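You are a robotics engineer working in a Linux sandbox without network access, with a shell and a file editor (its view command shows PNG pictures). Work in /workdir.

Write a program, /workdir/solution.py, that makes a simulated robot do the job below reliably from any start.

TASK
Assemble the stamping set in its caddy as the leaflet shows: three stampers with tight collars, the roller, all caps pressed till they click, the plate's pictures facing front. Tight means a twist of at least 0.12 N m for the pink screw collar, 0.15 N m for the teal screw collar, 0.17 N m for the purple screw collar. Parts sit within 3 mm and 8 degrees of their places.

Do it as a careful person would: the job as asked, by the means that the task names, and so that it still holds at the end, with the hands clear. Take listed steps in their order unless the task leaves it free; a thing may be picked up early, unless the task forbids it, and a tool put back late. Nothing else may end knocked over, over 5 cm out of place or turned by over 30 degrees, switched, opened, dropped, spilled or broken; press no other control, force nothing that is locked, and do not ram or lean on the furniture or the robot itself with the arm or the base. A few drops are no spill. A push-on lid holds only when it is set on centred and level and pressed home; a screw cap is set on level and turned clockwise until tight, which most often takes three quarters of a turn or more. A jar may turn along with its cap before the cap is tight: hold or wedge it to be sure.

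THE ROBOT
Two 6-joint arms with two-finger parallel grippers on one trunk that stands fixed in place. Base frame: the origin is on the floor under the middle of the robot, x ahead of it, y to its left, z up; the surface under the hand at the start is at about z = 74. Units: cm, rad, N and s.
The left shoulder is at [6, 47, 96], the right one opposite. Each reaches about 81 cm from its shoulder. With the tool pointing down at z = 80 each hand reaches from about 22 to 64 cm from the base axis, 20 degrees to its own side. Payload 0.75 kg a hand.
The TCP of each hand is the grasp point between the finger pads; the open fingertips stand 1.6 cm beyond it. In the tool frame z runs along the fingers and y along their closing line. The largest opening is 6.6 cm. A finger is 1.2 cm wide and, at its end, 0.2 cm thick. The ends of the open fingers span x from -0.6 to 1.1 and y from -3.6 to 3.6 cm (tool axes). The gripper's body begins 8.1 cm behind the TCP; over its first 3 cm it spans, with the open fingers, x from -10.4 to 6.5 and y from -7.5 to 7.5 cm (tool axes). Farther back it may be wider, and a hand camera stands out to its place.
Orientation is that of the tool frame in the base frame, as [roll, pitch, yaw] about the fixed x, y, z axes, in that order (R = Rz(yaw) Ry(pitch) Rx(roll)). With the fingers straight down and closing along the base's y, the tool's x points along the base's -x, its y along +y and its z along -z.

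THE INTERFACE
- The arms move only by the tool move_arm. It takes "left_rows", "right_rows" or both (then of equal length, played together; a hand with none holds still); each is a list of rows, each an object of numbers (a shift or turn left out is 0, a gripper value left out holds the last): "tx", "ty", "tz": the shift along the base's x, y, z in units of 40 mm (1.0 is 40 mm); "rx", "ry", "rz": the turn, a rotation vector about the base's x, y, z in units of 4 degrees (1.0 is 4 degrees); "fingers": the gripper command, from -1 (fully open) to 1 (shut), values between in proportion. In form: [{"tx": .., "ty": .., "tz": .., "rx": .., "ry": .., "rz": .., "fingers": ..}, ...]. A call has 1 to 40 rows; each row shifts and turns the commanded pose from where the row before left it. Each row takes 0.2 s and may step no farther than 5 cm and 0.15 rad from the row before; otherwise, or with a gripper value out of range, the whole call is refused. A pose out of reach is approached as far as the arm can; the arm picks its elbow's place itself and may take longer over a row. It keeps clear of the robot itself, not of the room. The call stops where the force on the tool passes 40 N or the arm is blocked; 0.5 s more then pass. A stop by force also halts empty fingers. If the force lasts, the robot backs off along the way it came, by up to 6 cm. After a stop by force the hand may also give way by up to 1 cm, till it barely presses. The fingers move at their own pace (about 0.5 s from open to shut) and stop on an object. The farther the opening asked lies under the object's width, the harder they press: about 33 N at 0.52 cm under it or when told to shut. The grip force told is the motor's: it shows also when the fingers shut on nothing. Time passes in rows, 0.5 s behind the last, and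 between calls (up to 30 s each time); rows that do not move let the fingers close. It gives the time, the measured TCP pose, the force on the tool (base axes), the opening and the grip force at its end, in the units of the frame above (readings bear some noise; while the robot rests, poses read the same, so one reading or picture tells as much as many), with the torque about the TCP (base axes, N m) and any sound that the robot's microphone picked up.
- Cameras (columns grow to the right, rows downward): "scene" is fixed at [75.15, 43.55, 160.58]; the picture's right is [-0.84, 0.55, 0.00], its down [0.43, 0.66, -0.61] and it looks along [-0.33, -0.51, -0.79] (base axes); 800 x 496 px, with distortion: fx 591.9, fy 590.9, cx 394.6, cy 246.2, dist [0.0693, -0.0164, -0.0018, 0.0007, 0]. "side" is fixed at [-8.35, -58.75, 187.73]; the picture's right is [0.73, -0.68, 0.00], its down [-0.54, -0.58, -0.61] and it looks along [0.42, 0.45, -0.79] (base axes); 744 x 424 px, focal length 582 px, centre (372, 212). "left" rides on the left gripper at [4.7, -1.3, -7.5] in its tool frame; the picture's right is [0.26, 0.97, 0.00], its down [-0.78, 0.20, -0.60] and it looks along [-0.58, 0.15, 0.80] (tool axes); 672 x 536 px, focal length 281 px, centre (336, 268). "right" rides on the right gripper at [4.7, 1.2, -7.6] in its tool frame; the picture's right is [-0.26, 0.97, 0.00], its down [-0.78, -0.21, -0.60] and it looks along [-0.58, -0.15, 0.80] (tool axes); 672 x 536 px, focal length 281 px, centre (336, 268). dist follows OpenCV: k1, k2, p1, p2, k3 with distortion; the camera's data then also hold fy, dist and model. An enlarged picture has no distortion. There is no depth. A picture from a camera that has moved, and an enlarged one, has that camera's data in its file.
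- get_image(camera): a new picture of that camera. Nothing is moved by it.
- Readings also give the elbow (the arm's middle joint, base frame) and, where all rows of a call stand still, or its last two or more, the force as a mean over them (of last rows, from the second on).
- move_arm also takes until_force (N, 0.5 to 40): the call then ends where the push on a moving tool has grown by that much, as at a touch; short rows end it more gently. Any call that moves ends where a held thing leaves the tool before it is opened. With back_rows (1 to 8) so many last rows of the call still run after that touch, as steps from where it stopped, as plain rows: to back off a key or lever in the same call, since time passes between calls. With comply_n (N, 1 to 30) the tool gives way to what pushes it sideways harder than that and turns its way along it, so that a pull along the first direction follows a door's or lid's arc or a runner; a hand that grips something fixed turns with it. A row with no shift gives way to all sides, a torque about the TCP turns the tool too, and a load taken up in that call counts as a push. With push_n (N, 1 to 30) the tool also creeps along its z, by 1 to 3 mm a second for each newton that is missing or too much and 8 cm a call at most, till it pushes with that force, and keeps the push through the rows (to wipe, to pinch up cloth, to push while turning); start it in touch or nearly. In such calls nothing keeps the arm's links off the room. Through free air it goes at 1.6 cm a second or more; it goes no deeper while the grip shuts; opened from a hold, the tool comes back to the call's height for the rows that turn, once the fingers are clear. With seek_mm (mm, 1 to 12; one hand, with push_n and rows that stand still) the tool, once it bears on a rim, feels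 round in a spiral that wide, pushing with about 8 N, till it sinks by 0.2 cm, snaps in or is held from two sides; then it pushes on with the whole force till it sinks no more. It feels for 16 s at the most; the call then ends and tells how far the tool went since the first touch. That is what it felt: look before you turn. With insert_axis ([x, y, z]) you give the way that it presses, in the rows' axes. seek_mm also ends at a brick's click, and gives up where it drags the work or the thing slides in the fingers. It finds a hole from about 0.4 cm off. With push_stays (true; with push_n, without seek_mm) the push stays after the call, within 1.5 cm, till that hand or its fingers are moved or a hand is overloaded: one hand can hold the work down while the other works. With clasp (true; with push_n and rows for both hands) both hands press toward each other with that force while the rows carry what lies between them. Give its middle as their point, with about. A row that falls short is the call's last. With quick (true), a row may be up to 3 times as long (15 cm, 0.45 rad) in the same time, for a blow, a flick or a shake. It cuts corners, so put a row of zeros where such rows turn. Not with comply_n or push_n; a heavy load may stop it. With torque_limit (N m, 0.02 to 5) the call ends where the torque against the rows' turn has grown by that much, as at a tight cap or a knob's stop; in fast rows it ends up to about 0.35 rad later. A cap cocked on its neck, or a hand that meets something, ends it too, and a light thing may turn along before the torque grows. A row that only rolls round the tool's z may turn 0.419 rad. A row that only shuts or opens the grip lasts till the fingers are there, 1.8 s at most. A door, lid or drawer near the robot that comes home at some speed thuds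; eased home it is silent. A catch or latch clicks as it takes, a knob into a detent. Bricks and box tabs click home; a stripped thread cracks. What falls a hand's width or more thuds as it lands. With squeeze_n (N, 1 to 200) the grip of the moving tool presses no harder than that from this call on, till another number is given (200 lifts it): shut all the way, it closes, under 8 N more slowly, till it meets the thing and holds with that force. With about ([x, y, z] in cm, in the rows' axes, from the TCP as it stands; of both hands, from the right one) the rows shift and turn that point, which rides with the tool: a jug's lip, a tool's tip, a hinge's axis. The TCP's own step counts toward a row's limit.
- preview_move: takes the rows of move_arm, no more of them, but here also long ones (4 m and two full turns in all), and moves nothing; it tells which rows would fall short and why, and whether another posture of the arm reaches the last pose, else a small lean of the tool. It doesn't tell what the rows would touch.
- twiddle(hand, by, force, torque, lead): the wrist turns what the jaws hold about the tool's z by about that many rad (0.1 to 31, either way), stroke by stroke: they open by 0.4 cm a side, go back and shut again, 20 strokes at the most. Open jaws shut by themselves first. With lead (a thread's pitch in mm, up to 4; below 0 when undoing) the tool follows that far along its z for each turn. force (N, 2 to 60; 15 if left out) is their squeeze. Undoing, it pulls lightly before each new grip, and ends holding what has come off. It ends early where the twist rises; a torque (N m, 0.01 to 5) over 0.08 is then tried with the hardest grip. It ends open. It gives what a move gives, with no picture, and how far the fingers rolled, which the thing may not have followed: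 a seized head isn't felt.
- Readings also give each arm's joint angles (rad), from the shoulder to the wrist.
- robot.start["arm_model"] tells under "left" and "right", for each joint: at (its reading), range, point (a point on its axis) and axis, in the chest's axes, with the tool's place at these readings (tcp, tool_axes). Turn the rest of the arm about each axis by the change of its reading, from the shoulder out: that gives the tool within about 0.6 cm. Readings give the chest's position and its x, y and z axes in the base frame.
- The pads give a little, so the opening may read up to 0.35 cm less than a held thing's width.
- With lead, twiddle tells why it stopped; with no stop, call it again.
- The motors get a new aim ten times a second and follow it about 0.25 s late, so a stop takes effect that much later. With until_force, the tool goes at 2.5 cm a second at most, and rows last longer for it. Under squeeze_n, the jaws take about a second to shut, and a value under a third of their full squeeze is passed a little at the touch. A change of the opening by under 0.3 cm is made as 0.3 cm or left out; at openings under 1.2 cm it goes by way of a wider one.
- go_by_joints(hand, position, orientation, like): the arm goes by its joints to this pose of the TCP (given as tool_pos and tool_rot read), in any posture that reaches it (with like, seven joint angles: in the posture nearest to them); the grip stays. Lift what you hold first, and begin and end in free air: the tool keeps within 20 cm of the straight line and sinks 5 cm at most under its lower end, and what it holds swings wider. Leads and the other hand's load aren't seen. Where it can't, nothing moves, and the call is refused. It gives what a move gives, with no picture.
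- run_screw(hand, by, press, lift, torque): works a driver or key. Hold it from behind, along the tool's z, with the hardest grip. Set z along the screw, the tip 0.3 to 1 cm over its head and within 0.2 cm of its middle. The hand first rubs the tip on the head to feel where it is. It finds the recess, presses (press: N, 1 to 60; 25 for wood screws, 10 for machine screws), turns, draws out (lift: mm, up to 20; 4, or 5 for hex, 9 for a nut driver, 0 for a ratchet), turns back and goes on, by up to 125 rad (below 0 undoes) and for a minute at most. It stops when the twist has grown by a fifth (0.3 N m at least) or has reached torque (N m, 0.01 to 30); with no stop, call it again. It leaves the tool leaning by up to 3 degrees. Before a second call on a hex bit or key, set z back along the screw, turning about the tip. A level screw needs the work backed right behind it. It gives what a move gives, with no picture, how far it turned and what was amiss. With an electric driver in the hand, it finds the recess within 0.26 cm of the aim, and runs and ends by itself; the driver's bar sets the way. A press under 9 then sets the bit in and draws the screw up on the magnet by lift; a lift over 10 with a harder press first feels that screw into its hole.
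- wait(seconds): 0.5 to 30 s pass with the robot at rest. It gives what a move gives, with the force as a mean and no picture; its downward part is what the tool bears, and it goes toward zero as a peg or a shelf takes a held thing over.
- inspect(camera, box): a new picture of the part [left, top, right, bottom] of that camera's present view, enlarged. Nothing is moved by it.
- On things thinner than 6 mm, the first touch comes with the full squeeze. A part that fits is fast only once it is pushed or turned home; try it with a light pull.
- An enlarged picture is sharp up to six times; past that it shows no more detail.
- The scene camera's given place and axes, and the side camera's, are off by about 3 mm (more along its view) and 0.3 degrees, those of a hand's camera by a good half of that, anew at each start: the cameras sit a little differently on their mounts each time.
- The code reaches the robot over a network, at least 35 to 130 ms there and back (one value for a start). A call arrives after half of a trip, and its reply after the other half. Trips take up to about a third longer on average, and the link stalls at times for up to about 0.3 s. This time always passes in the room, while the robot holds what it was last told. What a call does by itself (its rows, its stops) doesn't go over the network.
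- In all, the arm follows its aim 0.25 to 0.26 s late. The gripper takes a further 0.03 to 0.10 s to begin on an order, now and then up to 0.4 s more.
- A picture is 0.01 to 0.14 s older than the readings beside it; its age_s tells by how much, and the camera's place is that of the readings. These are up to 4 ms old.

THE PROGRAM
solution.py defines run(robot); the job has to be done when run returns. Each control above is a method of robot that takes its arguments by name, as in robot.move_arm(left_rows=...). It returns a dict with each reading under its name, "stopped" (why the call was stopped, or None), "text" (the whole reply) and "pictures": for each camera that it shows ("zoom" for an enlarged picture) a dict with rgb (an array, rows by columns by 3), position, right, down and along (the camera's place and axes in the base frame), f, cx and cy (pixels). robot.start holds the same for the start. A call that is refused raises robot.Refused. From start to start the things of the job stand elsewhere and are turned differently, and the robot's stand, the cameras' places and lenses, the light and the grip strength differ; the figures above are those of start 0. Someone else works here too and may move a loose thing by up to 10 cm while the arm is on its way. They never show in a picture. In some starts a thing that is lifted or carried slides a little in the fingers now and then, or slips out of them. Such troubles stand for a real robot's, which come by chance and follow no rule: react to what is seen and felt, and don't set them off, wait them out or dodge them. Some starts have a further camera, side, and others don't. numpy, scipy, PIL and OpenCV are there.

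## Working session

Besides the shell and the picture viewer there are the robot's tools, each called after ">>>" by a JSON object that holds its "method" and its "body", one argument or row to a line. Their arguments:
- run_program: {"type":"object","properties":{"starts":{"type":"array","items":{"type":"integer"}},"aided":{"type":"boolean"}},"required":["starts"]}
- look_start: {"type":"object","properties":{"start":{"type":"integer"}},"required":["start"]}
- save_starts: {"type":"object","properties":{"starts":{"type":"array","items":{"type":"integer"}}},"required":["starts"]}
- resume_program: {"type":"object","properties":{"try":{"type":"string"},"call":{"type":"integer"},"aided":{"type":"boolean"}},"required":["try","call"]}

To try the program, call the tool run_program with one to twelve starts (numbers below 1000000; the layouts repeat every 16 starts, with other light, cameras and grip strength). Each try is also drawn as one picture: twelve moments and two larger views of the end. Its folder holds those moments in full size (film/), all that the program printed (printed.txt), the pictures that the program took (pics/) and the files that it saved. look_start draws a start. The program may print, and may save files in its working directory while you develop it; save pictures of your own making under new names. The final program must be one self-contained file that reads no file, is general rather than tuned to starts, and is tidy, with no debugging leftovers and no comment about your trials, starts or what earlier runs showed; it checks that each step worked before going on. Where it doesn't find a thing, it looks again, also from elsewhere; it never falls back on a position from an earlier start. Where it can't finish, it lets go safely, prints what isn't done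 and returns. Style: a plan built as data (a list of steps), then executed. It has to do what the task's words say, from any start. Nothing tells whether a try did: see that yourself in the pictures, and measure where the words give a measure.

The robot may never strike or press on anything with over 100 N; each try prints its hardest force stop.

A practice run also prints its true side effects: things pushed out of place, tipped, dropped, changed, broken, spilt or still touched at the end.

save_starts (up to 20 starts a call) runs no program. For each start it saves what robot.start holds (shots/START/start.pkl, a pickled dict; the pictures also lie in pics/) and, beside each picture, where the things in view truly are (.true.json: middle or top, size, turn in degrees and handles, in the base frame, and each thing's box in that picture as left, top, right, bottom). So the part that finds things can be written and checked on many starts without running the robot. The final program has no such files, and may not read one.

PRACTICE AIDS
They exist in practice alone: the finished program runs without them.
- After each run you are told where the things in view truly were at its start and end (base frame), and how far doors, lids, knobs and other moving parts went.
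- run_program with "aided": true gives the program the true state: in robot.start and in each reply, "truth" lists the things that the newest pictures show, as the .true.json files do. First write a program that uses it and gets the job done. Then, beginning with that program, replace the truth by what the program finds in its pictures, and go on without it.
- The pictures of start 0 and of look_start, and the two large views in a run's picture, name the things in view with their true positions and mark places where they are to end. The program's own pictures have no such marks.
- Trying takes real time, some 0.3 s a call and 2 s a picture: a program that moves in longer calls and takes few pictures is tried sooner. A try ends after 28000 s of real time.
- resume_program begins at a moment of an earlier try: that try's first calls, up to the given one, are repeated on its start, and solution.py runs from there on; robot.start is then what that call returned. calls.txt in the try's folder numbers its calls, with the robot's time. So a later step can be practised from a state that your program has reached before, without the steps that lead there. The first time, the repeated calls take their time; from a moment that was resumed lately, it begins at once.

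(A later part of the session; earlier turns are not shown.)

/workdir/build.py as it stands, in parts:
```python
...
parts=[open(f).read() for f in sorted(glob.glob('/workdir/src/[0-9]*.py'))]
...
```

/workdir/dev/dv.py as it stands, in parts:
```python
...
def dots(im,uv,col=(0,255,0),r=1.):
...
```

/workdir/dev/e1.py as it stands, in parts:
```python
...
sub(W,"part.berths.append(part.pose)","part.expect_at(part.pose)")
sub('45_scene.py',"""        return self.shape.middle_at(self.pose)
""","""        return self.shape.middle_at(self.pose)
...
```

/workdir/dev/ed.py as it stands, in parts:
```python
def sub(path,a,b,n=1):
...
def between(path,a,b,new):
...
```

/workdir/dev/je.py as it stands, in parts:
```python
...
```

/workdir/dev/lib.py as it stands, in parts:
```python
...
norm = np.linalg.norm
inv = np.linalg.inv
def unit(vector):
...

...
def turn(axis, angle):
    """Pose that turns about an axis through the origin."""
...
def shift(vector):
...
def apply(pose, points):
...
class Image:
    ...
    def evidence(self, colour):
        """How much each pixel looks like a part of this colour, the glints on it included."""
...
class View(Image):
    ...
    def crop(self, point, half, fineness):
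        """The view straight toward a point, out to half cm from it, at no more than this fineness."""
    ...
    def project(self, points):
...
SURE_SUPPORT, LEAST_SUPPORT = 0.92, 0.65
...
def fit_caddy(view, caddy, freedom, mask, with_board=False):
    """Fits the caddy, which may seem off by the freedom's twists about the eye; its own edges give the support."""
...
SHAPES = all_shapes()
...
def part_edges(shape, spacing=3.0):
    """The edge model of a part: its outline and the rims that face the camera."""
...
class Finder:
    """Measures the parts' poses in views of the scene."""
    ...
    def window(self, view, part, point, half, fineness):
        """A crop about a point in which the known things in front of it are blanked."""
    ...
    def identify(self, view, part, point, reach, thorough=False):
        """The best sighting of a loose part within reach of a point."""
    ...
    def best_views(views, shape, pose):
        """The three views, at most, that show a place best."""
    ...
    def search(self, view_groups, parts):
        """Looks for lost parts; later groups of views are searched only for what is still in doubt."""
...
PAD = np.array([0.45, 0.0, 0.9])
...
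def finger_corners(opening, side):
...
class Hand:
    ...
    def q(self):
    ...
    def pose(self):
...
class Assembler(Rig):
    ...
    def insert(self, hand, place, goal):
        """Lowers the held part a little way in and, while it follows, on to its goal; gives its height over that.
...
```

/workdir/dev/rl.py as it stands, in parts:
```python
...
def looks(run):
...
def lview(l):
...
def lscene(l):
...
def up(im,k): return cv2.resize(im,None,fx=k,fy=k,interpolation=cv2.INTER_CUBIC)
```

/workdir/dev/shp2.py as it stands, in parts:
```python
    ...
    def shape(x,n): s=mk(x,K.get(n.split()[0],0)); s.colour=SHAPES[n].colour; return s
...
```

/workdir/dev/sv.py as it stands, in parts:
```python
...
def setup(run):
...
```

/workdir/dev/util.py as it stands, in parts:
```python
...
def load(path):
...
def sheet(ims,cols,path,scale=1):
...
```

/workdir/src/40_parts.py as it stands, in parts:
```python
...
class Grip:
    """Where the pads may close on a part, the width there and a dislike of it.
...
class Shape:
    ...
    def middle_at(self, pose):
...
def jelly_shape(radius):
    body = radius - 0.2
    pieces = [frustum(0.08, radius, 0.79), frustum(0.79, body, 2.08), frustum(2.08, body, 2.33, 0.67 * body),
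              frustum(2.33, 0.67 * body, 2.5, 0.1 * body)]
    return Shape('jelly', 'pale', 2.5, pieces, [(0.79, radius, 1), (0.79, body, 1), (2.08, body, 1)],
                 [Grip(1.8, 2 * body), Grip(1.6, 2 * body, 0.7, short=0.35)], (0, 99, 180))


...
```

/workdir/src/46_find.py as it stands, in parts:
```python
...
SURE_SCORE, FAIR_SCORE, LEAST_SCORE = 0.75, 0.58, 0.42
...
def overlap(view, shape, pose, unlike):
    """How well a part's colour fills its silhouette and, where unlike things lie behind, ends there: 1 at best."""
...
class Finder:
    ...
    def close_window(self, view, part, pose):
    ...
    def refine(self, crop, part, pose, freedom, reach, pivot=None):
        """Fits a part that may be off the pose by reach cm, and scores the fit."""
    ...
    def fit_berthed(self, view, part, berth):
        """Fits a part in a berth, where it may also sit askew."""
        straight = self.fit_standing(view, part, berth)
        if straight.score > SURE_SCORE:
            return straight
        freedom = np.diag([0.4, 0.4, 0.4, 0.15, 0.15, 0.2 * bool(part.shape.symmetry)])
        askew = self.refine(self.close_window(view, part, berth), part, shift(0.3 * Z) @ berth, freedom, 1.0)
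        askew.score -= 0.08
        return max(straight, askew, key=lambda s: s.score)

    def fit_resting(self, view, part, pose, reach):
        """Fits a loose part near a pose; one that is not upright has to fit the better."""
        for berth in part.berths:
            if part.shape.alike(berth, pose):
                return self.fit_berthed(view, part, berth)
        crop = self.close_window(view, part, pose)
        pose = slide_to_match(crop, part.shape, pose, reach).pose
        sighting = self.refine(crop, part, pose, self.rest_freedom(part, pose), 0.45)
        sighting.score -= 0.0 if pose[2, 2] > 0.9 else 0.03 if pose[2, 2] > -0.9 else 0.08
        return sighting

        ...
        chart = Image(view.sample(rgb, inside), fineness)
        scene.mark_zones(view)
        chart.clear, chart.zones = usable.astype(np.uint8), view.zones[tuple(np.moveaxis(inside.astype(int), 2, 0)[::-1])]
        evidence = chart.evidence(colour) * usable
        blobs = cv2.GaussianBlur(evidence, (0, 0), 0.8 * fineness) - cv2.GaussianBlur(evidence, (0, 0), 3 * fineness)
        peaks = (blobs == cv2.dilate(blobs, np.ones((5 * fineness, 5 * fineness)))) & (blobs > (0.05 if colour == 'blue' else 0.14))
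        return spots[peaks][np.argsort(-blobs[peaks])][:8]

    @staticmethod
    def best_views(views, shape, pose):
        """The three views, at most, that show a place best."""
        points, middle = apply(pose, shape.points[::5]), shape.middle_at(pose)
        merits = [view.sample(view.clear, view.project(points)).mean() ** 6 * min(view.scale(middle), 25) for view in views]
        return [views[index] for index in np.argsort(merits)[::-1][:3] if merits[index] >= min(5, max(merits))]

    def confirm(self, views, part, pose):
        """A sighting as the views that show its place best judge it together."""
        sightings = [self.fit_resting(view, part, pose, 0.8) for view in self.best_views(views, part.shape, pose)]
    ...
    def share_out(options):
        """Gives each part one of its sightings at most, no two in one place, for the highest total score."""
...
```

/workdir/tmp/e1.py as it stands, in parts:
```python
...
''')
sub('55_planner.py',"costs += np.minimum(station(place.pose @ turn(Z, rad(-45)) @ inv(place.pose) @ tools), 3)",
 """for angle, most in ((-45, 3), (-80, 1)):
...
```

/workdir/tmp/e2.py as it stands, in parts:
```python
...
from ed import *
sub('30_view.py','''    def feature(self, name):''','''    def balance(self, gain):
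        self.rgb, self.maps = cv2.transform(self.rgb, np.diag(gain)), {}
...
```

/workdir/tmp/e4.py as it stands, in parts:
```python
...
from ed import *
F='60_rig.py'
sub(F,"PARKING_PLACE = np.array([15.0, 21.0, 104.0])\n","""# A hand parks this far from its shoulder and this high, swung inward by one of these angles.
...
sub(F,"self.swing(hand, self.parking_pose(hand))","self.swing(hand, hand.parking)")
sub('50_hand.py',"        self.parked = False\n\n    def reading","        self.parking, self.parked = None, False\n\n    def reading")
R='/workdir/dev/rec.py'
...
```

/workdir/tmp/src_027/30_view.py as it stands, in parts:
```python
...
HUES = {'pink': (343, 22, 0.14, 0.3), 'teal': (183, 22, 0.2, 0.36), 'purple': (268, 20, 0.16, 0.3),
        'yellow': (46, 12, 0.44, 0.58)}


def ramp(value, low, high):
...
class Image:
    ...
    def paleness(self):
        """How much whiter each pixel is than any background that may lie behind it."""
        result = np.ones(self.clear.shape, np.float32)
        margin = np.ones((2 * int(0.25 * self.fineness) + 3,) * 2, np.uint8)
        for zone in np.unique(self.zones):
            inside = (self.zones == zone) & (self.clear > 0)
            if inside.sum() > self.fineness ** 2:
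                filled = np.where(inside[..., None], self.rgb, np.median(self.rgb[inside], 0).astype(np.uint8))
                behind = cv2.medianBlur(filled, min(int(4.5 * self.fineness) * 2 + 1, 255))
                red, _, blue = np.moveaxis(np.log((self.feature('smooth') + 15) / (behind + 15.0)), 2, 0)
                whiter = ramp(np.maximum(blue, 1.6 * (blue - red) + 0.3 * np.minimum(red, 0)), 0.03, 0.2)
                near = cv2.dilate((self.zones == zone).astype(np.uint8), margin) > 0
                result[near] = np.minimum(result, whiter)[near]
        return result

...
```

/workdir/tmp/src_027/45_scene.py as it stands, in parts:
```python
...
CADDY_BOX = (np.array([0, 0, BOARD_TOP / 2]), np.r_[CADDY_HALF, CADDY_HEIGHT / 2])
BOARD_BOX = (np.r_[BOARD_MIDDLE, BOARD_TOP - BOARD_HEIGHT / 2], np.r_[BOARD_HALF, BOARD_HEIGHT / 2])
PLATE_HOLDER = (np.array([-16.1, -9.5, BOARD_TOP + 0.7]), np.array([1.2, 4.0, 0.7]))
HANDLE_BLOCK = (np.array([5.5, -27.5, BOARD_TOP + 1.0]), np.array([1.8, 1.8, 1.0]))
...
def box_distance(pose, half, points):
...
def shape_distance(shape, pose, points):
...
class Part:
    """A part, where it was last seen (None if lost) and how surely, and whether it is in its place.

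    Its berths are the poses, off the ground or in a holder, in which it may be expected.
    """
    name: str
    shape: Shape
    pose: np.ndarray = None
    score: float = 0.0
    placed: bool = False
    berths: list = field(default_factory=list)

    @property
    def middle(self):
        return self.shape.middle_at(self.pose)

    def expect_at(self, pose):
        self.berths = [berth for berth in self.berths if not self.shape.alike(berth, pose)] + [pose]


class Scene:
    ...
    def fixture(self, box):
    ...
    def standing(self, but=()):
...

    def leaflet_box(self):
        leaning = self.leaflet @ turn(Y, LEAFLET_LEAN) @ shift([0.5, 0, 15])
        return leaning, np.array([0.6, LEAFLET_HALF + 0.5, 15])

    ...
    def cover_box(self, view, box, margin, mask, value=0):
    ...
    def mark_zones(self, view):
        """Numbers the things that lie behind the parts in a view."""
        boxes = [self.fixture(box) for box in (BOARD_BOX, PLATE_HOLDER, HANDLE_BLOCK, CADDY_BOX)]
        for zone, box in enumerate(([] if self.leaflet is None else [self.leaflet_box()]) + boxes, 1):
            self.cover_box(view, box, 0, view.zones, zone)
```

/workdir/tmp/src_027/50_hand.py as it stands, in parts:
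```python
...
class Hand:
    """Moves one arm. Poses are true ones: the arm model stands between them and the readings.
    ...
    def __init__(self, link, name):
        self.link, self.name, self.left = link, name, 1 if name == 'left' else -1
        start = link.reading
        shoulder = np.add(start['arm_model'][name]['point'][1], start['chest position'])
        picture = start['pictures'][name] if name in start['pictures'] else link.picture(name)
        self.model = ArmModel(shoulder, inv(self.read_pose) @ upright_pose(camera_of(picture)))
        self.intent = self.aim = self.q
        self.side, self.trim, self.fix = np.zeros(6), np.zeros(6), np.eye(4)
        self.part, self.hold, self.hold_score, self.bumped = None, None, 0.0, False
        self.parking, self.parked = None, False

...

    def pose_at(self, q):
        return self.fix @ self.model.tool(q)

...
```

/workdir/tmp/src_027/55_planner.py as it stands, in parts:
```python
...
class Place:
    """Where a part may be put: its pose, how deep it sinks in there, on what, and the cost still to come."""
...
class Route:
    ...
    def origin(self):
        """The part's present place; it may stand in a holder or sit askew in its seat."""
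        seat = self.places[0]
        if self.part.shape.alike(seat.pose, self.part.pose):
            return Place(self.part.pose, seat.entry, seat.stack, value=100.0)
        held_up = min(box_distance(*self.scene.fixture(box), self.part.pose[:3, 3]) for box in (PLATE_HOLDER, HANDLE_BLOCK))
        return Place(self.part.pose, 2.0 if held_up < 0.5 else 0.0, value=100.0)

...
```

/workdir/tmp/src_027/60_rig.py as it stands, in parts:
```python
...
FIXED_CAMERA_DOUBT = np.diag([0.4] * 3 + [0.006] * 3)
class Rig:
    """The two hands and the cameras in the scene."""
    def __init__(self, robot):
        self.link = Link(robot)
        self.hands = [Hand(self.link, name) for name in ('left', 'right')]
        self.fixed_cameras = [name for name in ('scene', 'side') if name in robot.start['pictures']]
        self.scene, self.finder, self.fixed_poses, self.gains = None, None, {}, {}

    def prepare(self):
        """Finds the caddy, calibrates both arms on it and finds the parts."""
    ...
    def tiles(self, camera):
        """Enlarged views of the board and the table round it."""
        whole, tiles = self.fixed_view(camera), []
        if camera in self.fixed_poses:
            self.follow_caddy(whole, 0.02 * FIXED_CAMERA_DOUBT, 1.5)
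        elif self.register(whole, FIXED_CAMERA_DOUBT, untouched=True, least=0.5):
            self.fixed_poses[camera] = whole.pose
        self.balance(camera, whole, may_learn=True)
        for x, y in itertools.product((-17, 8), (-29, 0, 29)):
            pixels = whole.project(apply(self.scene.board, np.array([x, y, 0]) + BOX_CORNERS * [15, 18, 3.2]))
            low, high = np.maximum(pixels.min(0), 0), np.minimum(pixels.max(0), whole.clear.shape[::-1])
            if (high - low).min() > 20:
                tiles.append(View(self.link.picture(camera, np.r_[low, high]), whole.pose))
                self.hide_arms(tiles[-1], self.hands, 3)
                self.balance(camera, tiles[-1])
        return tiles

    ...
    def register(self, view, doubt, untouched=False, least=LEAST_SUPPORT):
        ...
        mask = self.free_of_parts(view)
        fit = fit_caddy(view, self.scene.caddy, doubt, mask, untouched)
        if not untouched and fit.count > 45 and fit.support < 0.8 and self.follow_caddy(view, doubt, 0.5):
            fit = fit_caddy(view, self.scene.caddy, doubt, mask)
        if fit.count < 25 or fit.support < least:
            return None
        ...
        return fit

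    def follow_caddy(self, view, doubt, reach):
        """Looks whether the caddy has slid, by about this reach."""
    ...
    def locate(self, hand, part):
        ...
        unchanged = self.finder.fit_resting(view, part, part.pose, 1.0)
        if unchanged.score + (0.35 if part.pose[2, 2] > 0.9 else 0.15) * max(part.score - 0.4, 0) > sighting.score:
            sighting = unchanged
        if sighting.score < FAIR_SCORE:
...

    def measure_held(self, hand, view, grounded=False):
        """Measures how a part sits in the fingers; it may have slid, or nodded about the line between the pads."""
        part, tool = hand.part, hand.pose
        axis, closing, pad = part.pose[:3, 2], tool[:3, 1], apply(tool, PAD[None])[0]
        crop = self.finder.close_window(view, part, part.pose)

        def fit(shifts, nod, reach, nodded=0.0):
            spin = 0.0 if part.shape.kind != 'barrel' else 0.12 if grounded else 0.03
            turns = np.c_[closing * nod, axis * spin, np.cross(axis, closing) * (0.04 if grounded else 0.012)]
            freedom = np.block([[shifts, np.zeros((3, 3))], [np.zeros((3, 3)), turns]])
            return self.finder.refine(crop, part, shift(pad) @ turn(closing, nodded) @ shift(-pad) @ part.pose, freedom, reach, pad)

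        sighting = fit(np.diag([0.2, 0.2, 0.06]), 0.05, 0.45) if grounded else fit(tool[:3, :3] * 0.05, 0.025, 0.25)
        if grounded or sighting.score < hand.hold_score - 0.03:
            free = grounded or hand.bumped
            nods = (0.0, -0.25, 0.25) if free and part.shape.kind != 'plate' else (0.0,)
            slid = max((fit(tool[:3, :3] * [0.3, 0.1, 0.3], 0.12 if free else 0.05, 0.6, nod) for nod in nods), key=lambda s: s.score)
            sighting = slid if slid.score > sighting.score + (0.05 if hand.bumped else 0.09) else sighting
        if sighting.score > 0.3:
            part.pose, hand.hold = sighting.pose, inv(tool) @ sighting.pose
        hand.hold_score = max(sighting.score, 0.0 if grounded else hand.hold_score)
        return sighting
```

View /workdir/tmp/a.png

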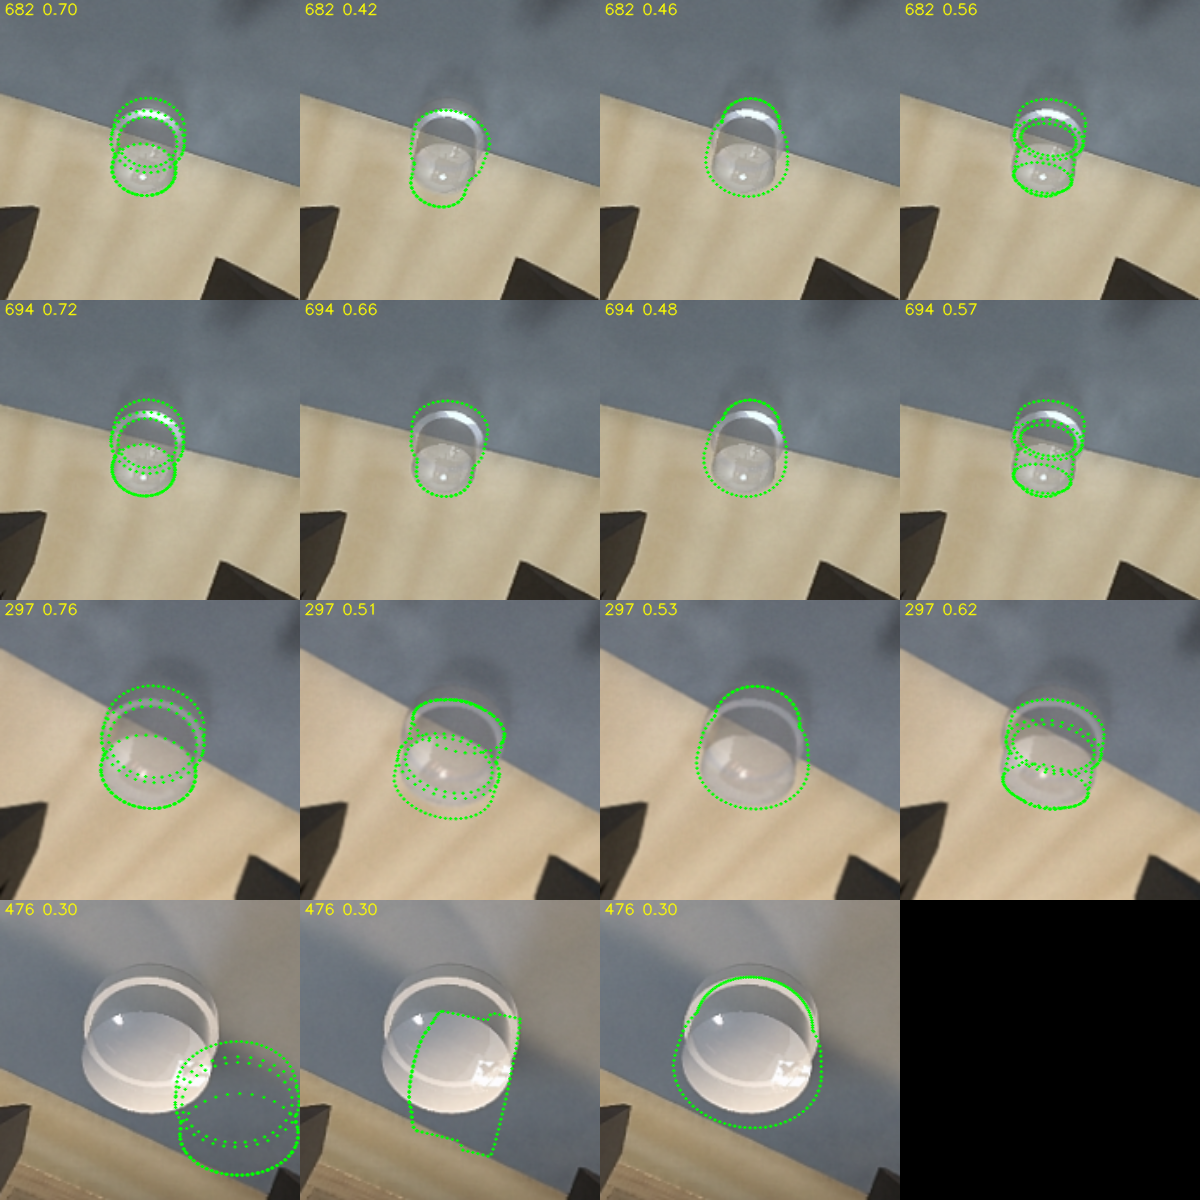

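```bash
cd /workdir/dev; python - <<'E'
from rl import *
DS=[d for d in pickle.load(open('/workdir/tmp/jd.pkl','rb')) if d[0]=='027_start53' and d[4]['n'] in(389,476,480)]
ims=[]
for run,name,pt,t,l in DS:
    v=lview(l); sc=lscene(l); F=Finder(sc); p=sc.parts[name]
    c=F.window(v,p,pt,p.shape.extent+4.5,9)
    for im in (c.rgb,np.dstack([c.evidence('pale')*255]*3).astype(np.uint8),np.dstack([c.zones*50,c.clear*200,c.clear*0]).astype(np.uint8)): ims.append(cv2.resize(im,(200,200)))
    print(l['gain'],[(n,q.middle) for n,q in sc.parts.items() if q.pose is not None and norm(q.middle-pt)<6])
sheet(ims,6,'/workdir/tmp/a.png')
E
```

```text
[0.99 0.99 1.02] [('purple jelly', array([27.24, 18.13, 75.97]))]
[0.99 0.99 1.02] [('purple jelly', array([27.24, 18.13, 75.97]))]
[0.99 0.99 1.02] [('purple jelly', array([27.29, 18.33, 76.12]))]
```

View /workdir/tmp/a.png

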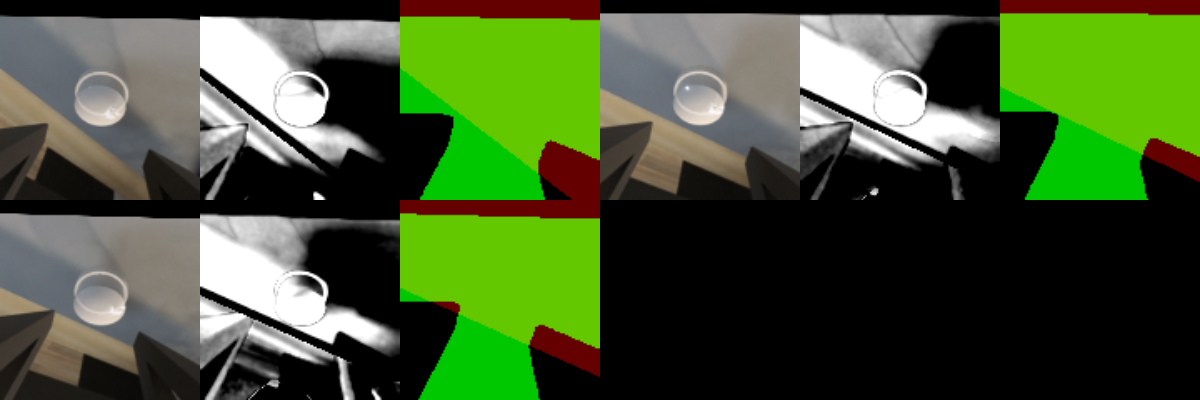

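```bash
cd /workdir; python - <<'E'
import sys; sys.path.insert(0,'dev')
from ed import *
sub('30_view.py',"""                whiter = ramp(np.maximum(blue, 1.6 * (blue - red) + 0.3 * np.minimum(red, 0)), 0.03, 0.2)
""","""                greyer = (1.6 * (blue - red) + 0.3 * np.minimum(red, 0)) * (zone != BOARD_ZONE)
                whiter = ramp(np.maximum(blue, greyer), 0.03, 0.2)
""")
sub('30_view.py',"""        'yellow': (46, 12, 0.44, 0.58)}
""","""        'yellow': (46, 12, 0.44, 0.58)}
LEAFLET_ZONE, BOARD_ZONE = 1, 2
""")
between('45_scene.py',"        boxes = [self.fixture(box) for box in (BOARD_BOX, PLATE_HOLDER",None,'''        if self.leaflet is not None:
            self.cover_box(view, self.leaflet_box(), 0, view.zones, LEAFLET_ZONE)
        for zone, box in enumerate((BOARD_BOX, PLATE_HOLDER, HANDLE_BLOCK, CADDY_BOX), BOARD_ZONE):
            self.cover_box(view, self.fixture(box), 0, view.zones, zone)


''')
E
python build.py; cd dev; python je.py; time python sv.py 027
```

```text
184 good 181 score pct [0.71 0.78 0.89 0.96] err sd [0.08 0.14 0.08] mean [ 0.02 -0.01  0.13]
024_start45 933 purple jelly 0.84 [0.14 0.82 0.41] 0/0
024_start45 939 purple jelly 0.83 [0.19 0.86 0.48] 1/0
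027_start54 297 teal jelly 0.63 [-0.38  0.76 -0.73] 7/0
027_start48 26s  | WRONG pink jelly [-0.05 -0.16  0.25] s0.53 t0/99
027_start49 28s  | WRONG pink jelly [ 4.02 -8.33  1.07] s0.73 t0/99
027_start50 20s 
027_start51 18s  | WRONG purple barrel [-5.52  2.17 -0.13] s0.88 t1/0
027_start52 27s 
027_start53 34s 
027_start54 27s  | WRONG roll [ 0.46 -1.08 -0.45] s0.87 t0/0
027_start55 24s 
027_start56 36s 
027_start57 28s 
027_start58 22s 
027_start63 27s  | WRONG purple barrel [ 1.05  5.   -0.08] s0.84 t0/0
real	2m44.479s
user	5m15.338s
sys	0m2.562s
```

```bash
cd /workdir/dev; cat > sv2.py <<'E'
from sv import *
run,name=sys.argv[1:3]
sc,groups,tr,off,gains=setup(run); F=Finder(sc); P=[p for p in sc.parts.values()]
F.search(groups,P); p=sc.parts[name]; views=sum(groups,[])
print({n:(t['centre'],t['tilt']) for n,t in tr.items() if 'jelly' in n},p.middle-off,p.score)
ims=[]
for pt in (np.array(tr[name]['centre'])+off,p.middle):
    row=[]
    for v in F.best_views(views,p.shape,shift(pt)):
        s=F.identify(v,p,pt,1.5); c=v.crop(pt,4,25); im=cv2.resize(c.rgb,(200,200)); k=200/c.rgb.shape[0]; row.append(im.copy())
        if s.pose is not None: dots(im,(c.project(part_edges(p.shape)(c,s.pose).points)+.5)*k,r=.6)
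        row.append(tag(im,'%.2f t%.0f'%(s.score,0 if s.pose is None else np.degrees(np.arccos(s.pose[2,2])))))
    ims+=(row+[im*0]*6)[:6]
sheet(ims,6,sys.argv[3])
E
python sv2.py 027_start48 "pink jelly" ../tmp/b.png & python sv2.py 027_start49 "pink jelly" ../tmp/c.png; wait; python - <<'E'
import cv2,numpy as np
cv2.imwrite('/workdir/tmp/a.png',np.concatenate([cv2.imread(f'/workdir/tmp/{k}.png') for k in 'bc']))
E
```

```text
{'pink jelly': ([37.6, 31.9, 74.9], 99), 'teal jelly': ([35.2, 5.4, 76.0], 0), 'purple jelly': ([44.8, 18.8, 76.0], 0)} [37.55 31.74 75.15] 0.5315945661865984
{'pink jelly': ([42.3, 31.3, 74.9], 99), 'teal jelly': ([34.9, 28.2, 76.0], 0), 'purple jelly': ([45.7, 22.1, 76.0], 0)} [46.32 22.97 75.97] 0.7285715947548548
```

View /workdir/tmp/a.png

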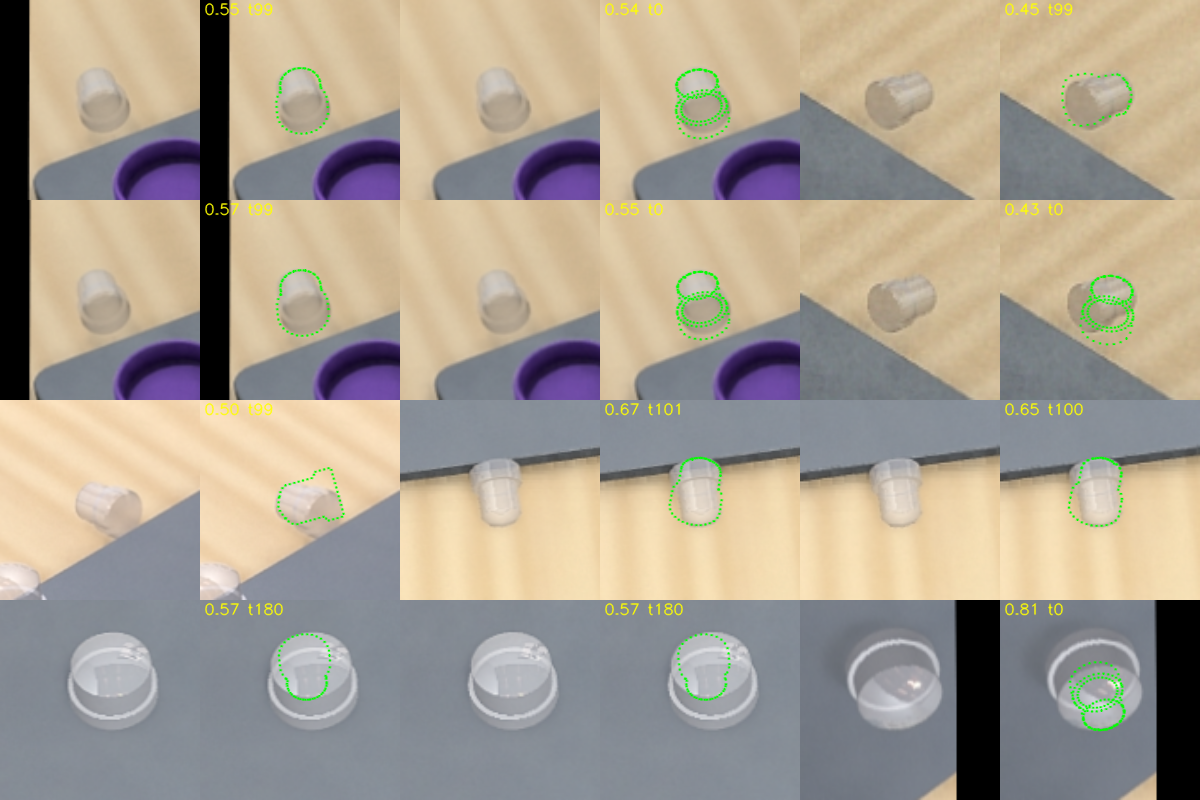

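```bash
cd /workdir/dev; cat > gm.py <<'E'
from dv import *
import re,os,collections,sys
R=collections.defaultdict(list)
for d in sorted(sum([glob.glob(f'/workdir/runs/{a}_start*') for a in sys.argv[1:]],[])):
    L={l['n']:l for l in pickle.load(open(d+'/looks.pkl','rb'))}; h=None
    for s in open(d+'/log.txt'):
        m=re.search(r'grasp .* h(\S+) ',s)
        if m: h=float(m.group(1))
        m=re.search(r'#(\d+) held s\S+ sup\S+ w(\S+)',s)
        if m and h is not None:
            # the hold of the next look is the one measured here
            n=int(m.group(1)); nx=[k for k in L if k>n and L[k]['held']]
            if nx:
                l=L[min(nx)]; sh=SHAPES[l['held']]; p=apply(inv(l['hold']),PAD[None])[0]; tip=apply(inv(l['hold']),finger_corners(float(m.group(2)),1))[:,2].min()
                g=min(sh.grips,key=lambda g:abs(g.height-h))
                R[l['held'].split()[-1]].append((p[2]-g.height-g.short*(-inv(l['hold'])[2,2]),np.hypot(*p[:2]),float(m.group(2))-g.width,tip,d[-2:],n))
            h=None
for k,v in R.items():
    a=np.array([r[:4] for r in v]); print(k,len(v),*[n+str(np.percentile(a[:,i],[0,5,50,95,100])) for i,n in enumerate(['dz','off','w','tip'])])
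    if k=='jelly': print([(r[4:],np.round(r[:4],2)) for r in v if r[2]>-.08 or r[3]<.8])
E
python gm.py 026 027
```

```text
Traceback (most recent call last):
  File "/workdir/dev/gm.py", line 14, in <module>
    l=L[min(nx)]; sh=SHAPES[l['held']]; p=apply(inv(l['hold']),PAD[None])[0]; tip=apply(inv(l['hold']),finger_corners(float(m.group(2)),1))[:,2].min()
                                                    ~^^^^^^^^
KeyError: 'hold'
```

```bash
cd /workdir/dev; sed -i "s/l=L\[min(nx)\]; /l=L[min(nx)]; l['hold']=inv(l['tool'])@l['parts'][l['held']][0]; /" gm.py; python gm.py 026 027
```

```text
barrel 65 dz[-0.28 -0.24 -0.02  0.25  0.4 ] off[0.01 0.03 0.09 0.31 0.36] w[-0.21 -0.19 -0.14 -0.07  0.29] tip[-8.28 -2.65  3.53  3.78  3.98]
jelly 43 dz[-0.48 -0.24 -0.03  0.22  0.66] off[0.01 0.02 0.09 0.32 0.37] w[-0.27 -0.24 -0.18  0.14  0.16] tip[-7.79 -6.73  0.95  1.16  1.63]
[(('49', 235), array([-0.12,  0.13,  0.16,  0.88])), (('50', 736), array([-0.25,  0.03,  0.14,  0.73])), (('54', 268), array([-0.17,  0.11, -0.24,  0.77])), (('54', 358), array([-0.28,  0.34,  0.13,  0.69])), (('55', 216), array([-0.48,  0.07,  0.15,  0.59])), (('55', 486), array([ 0.26,  0.16, -0.09, -7.55])), (('55', 524), array([ 0.13,  0.16, -0.07, -7.57])), (('55', 554), array([ 0.01,  0.11, -0.02, -7.79]))]
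collar 40 dz[-0.22 -0.19 -0.09  0.11  0.26] off[0.01 0.02 0.08 0.26 0.42] w[-0.17 -0.15 -0.04 -0.01  0.01] tip[0.07 0.1  0.26 0.42 0.46]
cap 36 dz[-0.3  -0.28 -0.09  0.19  0.22] off[0.02 0.02 0.07 0.21 0.34] w[-0.27 -0.24 -0.15 -0.07 -0.05] tip[0.09 0.18 0.39 0.61 0.76]
handle 10 dz[-0.21 -0.13 -0.02  0.26  0.36] off[0.   0.   0.07 0.16 0.19] w[-0.16 -0.16 -0.15 -0.14 -0.14] tip[-1.1   1.46  6.58  6.71  6.73]
roll 8 dz[-0.22 -0.22 -0.11  0.01  0.02] off[0.02 0.02 0.05 0.13 0.17] w[-0.15 -0.15 -0.1  -0.09 -0.09] tip[1.59 1.59 1.7  1.82 1.83]
plate 7 dz[-0.25 -0.22 -0.05  0.19  0.26] off[0.87 0.89 1.83 2.09 2.09] w[-0.11 -0.11 -0.1  -0.07 -0.06] tip[3.91 3.94 4.17 4.39 4.47]
```

```bash
cd /workdir; python - <<'E'
import sys; sys.path.insert(0,'dev')
from ed import *
# parts and scene
sub('40_parts.py','[Grip(1.8, 2 * body), Grip(1.6, 2 * body, 0.7, short=0.35)]','[Grip(1.93, 2 * body), Grip(1.6, 2 * body, 0.7, short=0.35)]')
sub('45_scene.py','''    Its berths are the poses, off the ground or in a holder, in which it may be expected.
''','''    Its berths are the poses, off the ground or in a holder, in which it may be expected.
    One that has tumbled is as likely to lie any way up.
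''')
sub('45_scene.py','''    placed: bool = False
''','''    placed: bool = False
    tumbled: bool = False
''')
sub('45_scene.py','''    def leaflet_box(self):''','''    def to_holders(self, point):
        return min(box_distance(*self.fixture(box), point) for box in (PLATE_HOLDER, HANDLE_BLOCK))

    def leaflet_box(self):''')
sub('55_planner.py','''        held_up = min(box_distance(*self.scene.fixture(box), self.part.pose[:3, 3]) for box in (PLATE_HOLDER, HANDLE_BLOCK))
        return Place(self.part.pose, 2.0 if held_up < 0.5 else 0.0, value=100.0)''','''        return Place(self.part.pose, 2.0 if self.scene.to_holders(self.part.pose[:3, 3]) < 0.5 else 0.0, value=100.0)''')
# finding
sub('46_find.py','''        sighting.score -= 0.0 if pose[2, 2] > 0.9 else 0.03 if pose[2, 2] > -0.9 else 0.08
''','''        if not part.tumbled:
            sighting.score -= 0.0 if pose[2, 2] > 0.9 else 0.03 if pose[2, 2] > -0.9 else 0.08
        if self.scene.to_holders(part.shape.middle_at(sighting.pose)) < 0.4:
            sighting.score = 0.0
''')
sub('46_find.py','''        if straight.score > SURE_SCORE:
            return straight
''','''        if straight.score > SURE_SCORE and part.shape.kind != 'plate':
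            return straight
''')
between('46_find.py','    @staticmethod\n    def share_out',None,'''    def share_out(self, options):
        """Gives each part one of its sightings at most, no two in one place, for the highest total score."""
        def clash(first, second):
            return any(shape_distance(a, pose_a, b.middle_at(pose_b)) < 0.8
                       for (a, pose_a), (b, pose_b) in ((first, second), (second, first)))

        def total(choice):
            chosen = [(part.shape, sighting.pose) for part, sighting in zip(options, choice) if sighting]
            if any(clash(*pair) for pair in itertools.combinations(chosen, 2)):
                return -1.0
            return sum(sighting.score - LEAST_SCORE for sighting in choice if sighting)

        taken = [(part.shape, part.pose) for part in self.scene.standing(options) if not part.placed]
        shortlists = []
        for part, known in options.items():
            free = [s for s in known if not any(clash((part.shape, s.pose), other) for other in taken
                                                if other[0].colour == part.shape.colour)]
            shortlists.append([None] + sorted(free, key=lambda s: -s.score)[:4])
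        for part, sighting in zip(options, max(itertools.product(*shortlists), key=total)):
            if sighting:
                part.pose, part.score = sighting.pose, sighting.score


''')
# hand
sub('50_hand.py','''        self.part, self.hold, self.hold_score, self.bumped = None, None, 0.0, False
''','''        self.part, self.hold, self.first_hold = None, None, None
        self.hold_score, self.hold_in_doubt, self.bumped = 0.0, False, False
''')
sub('50_hand.py','''    def pose_at(self, q):''','''    @property
    def slide(self):
        """How far the held part has slid between the pads since it was taken up."""
        return norm(apply(inv(self.hold), PAD[None]) - apply(inv(self.first_hold), PAD[None]))

    def pose_at(self, q):''')
# rig
sub('60_rig.py','''        self.scene, self.finder, self.fixed_poses, self.gains = None, None, {}, {}
''','''        self.scene, self.finder, self.fixed_poses, self.gains = None, None, {}, {}
        self.caddy_touched = False
''')
sub('60_rig.py','''        if not untouched and fit.count > 45 and fit.support < 0.8 and self.follow_caddy(view, doubt, 0.5):
            fit = fit_caddy(view, self.scene.caddy, doubt, mask)
''','''        if self.caddy_touched and fit.count > 45:
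            if fit.support < 0.8 and self.follow_caddy(view, doubt, 0.5):
                fit = fit_caddy(view, self.scene.caddy, doubt, mask)
            self.caddy_touched = fit.support < SURE_SUPPORT
''')
sub('60_rig.py','''            self.follow_caddy(whole, 0.02 * FIXED_CAMERA_DOUBT, 1.5)
''','''            self.follow_caddy(whole, 0.02 * FIXED_CAMERA_DOUBT, 1.5)
            self.caddy_touched = False
''')
sub('60_rig.py','''        if unchanged.score + (0.35 if part.pose[2, 2] > 0.9 else 0.15) * max(part.score - 0.4, 0) > sighting.score:
''','''        trust = 0.05 if part.tumbled else 0.35 if part.pose[2, 2] > 0.9 else 0.15
        if unchanged.score + trust * max(part.score - 0.4, 0) > sighting.score:
''')
between('60_rig.py','    def measure_held',None,'''    def measure_held(self, hand, view, grounded=False):
        """Measures how a part sits in the fingers; it may have slid, or nodded about the line between the pads."""
        part, tool = hand.part, hand.pose
        axis, closing, pad = part.pose[:3, 2], tool[:3, 1], apply(tool, PAD[None])[0]
        crop = self.finder.close_window(view, part, part.pose)
        spin = 0.0 if part.shape.kind != 'barrel' else 0.12 if grounded else 0.03
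        askew = (0.04 if grounded else 0.012) + 0.3 * abs(axis @ closing)

        def nodded(angle):
            return shift(pad) @ turn(closing, angle) @ shift(-pad) @ part.pose

        def fit(starts, shifts, nod, reach):
            turns = np.c_[closing * nod, axis * spin, np.cross(axis, closing) * askew]
            freedom = np.block([[shifts, np.zeros((3, 3))], [np.zeros((3, 3)), turns]])
            return max((self.finder.refine(crop, part, start, freedom, reach, pad) for start in starts), key=lambda s: s.score)

        sliding = tool[:3, :3] * [0.3, 0.1, 0.3]
        if grounded:
            sighting = fit([part.pose], np.diag([0.2, 0.2, 0.06]), 0.05, 0.45)
        else:
            sighting = fit([part.pose], tool[:3, :3] * 0.05, 0.025, 0.25)
        if grounded or sighting.score < hand.hold_score - 0.03:
            free = grounded or hand.bumped
            starts = nodded([0.0, -0.25, 0.25] if free and part.shape.kind != 'plate' else [0.0])
            slid = fit(starts, sliding, 0.12 if free else 0.05, 0.6)
            sighting = slid if slid.score > sighting.score + (0.05 if hand.bumped else 0.09) else sighting
        if not grounded and sighting.score < hand.hold_score - 0.15:
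            falling = unit(closing * closing[2] - Z)
            starts = [shift(drop * falling) @ pose for drop in np.arange(0, 2.1, 0.4) for pose in nodded(np.arange(-4, 5) * 0.15)]
            unlike = self.finder.unlike(crop, part)
            slid = fit(sorted(starts, key=lambda pose: -overlap(crop, part.shape, pose, unlike))[:5], sliding, 0.08, 0.45)
            sighting = slid if slid.score > sighting.score + 0.14 else sighting
        if sighting.score > 0.3:
            part.pose, hand.hold = sighting.pose, inv(tool) @ sighting.pose
        if grounded:
            hand.first_hold, hand.hold_score = hand.hold, 0.0
        hand.hold_score = max(sighting.score, hand.hold_score)
        hand.hold_in_doubt = sighting.score < 0.45 * hand.hold_score
        return sighting


''')
E
python build.py; cd dev; cat > hs.py <<'E'
# hs.py RUN n0 n1 n2...: replays measure_held, the first look as the grounded one
from rl import *
import sys,types
run=sys.argv[1]; ns=[int(a) for a in sys.argv[2:]]; H=types.SimpleNamespace(bumped=False,hold=None,hold_score=0); ims=[]
for l in looks(run):
    if l['n'] in ns:
        sc=lscene(l); R=Rig.__new__(Rig); R.scene=sc; R.finder=Finder(sc); H.part=p=sc.parts[l['held']]; H.pose=l['tool']; first=H.hold is None
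        if first: H.hold=inv(l['tool'])@p.pose
        p.pose=H.pose@H.hold; v=lview(l); t0=time.time(); s=R.measure_held(H,v,first); t=l['truth'][l['held']]
        print(l['n'],'s%.2f'%s.score,'slide %.2f'%Hand.slide.fget(H),'err',p.middle-l['off']-t['centre'],'tilt %.0f/%d'%(np.degrees(np.arccos(p.pose[2,2])),t['tilt']),'%.1fs'%(time.time()-t0))
E
python hs.py 027_start57 81 83 88 97 106;  python hs.py 024_start40 1304 1309
```

```text
81 s0.74 slide 0.00 err [ 0.01  0.08 -0.  ] tilt 15/15 0.1s
83 s0.76 slide 2.00 err [-0.12  0.18 -0.09] tilt 1/0 0.2s
88 s0.73 slide 2.01 err [ 0.08 -0.15 -0.04] tilt 16/17 0.0s
97 s0.71 slide 1.78 err [ 0.23 -0.22 -0.01] tilt 16/16 0.0s
106 s0.61 slide 1.75 err [ 0.26 -0.56 -0.15] tilt 18/13 0.0s
1304 s0.10 slide 0.00 err [ 1.92 -0.67  2.68] tilt 9/18 0.1s
1309 s0.21 slide 0.00 err [-0.39  0.34  2.61] tilt 0/18 0.0s
```

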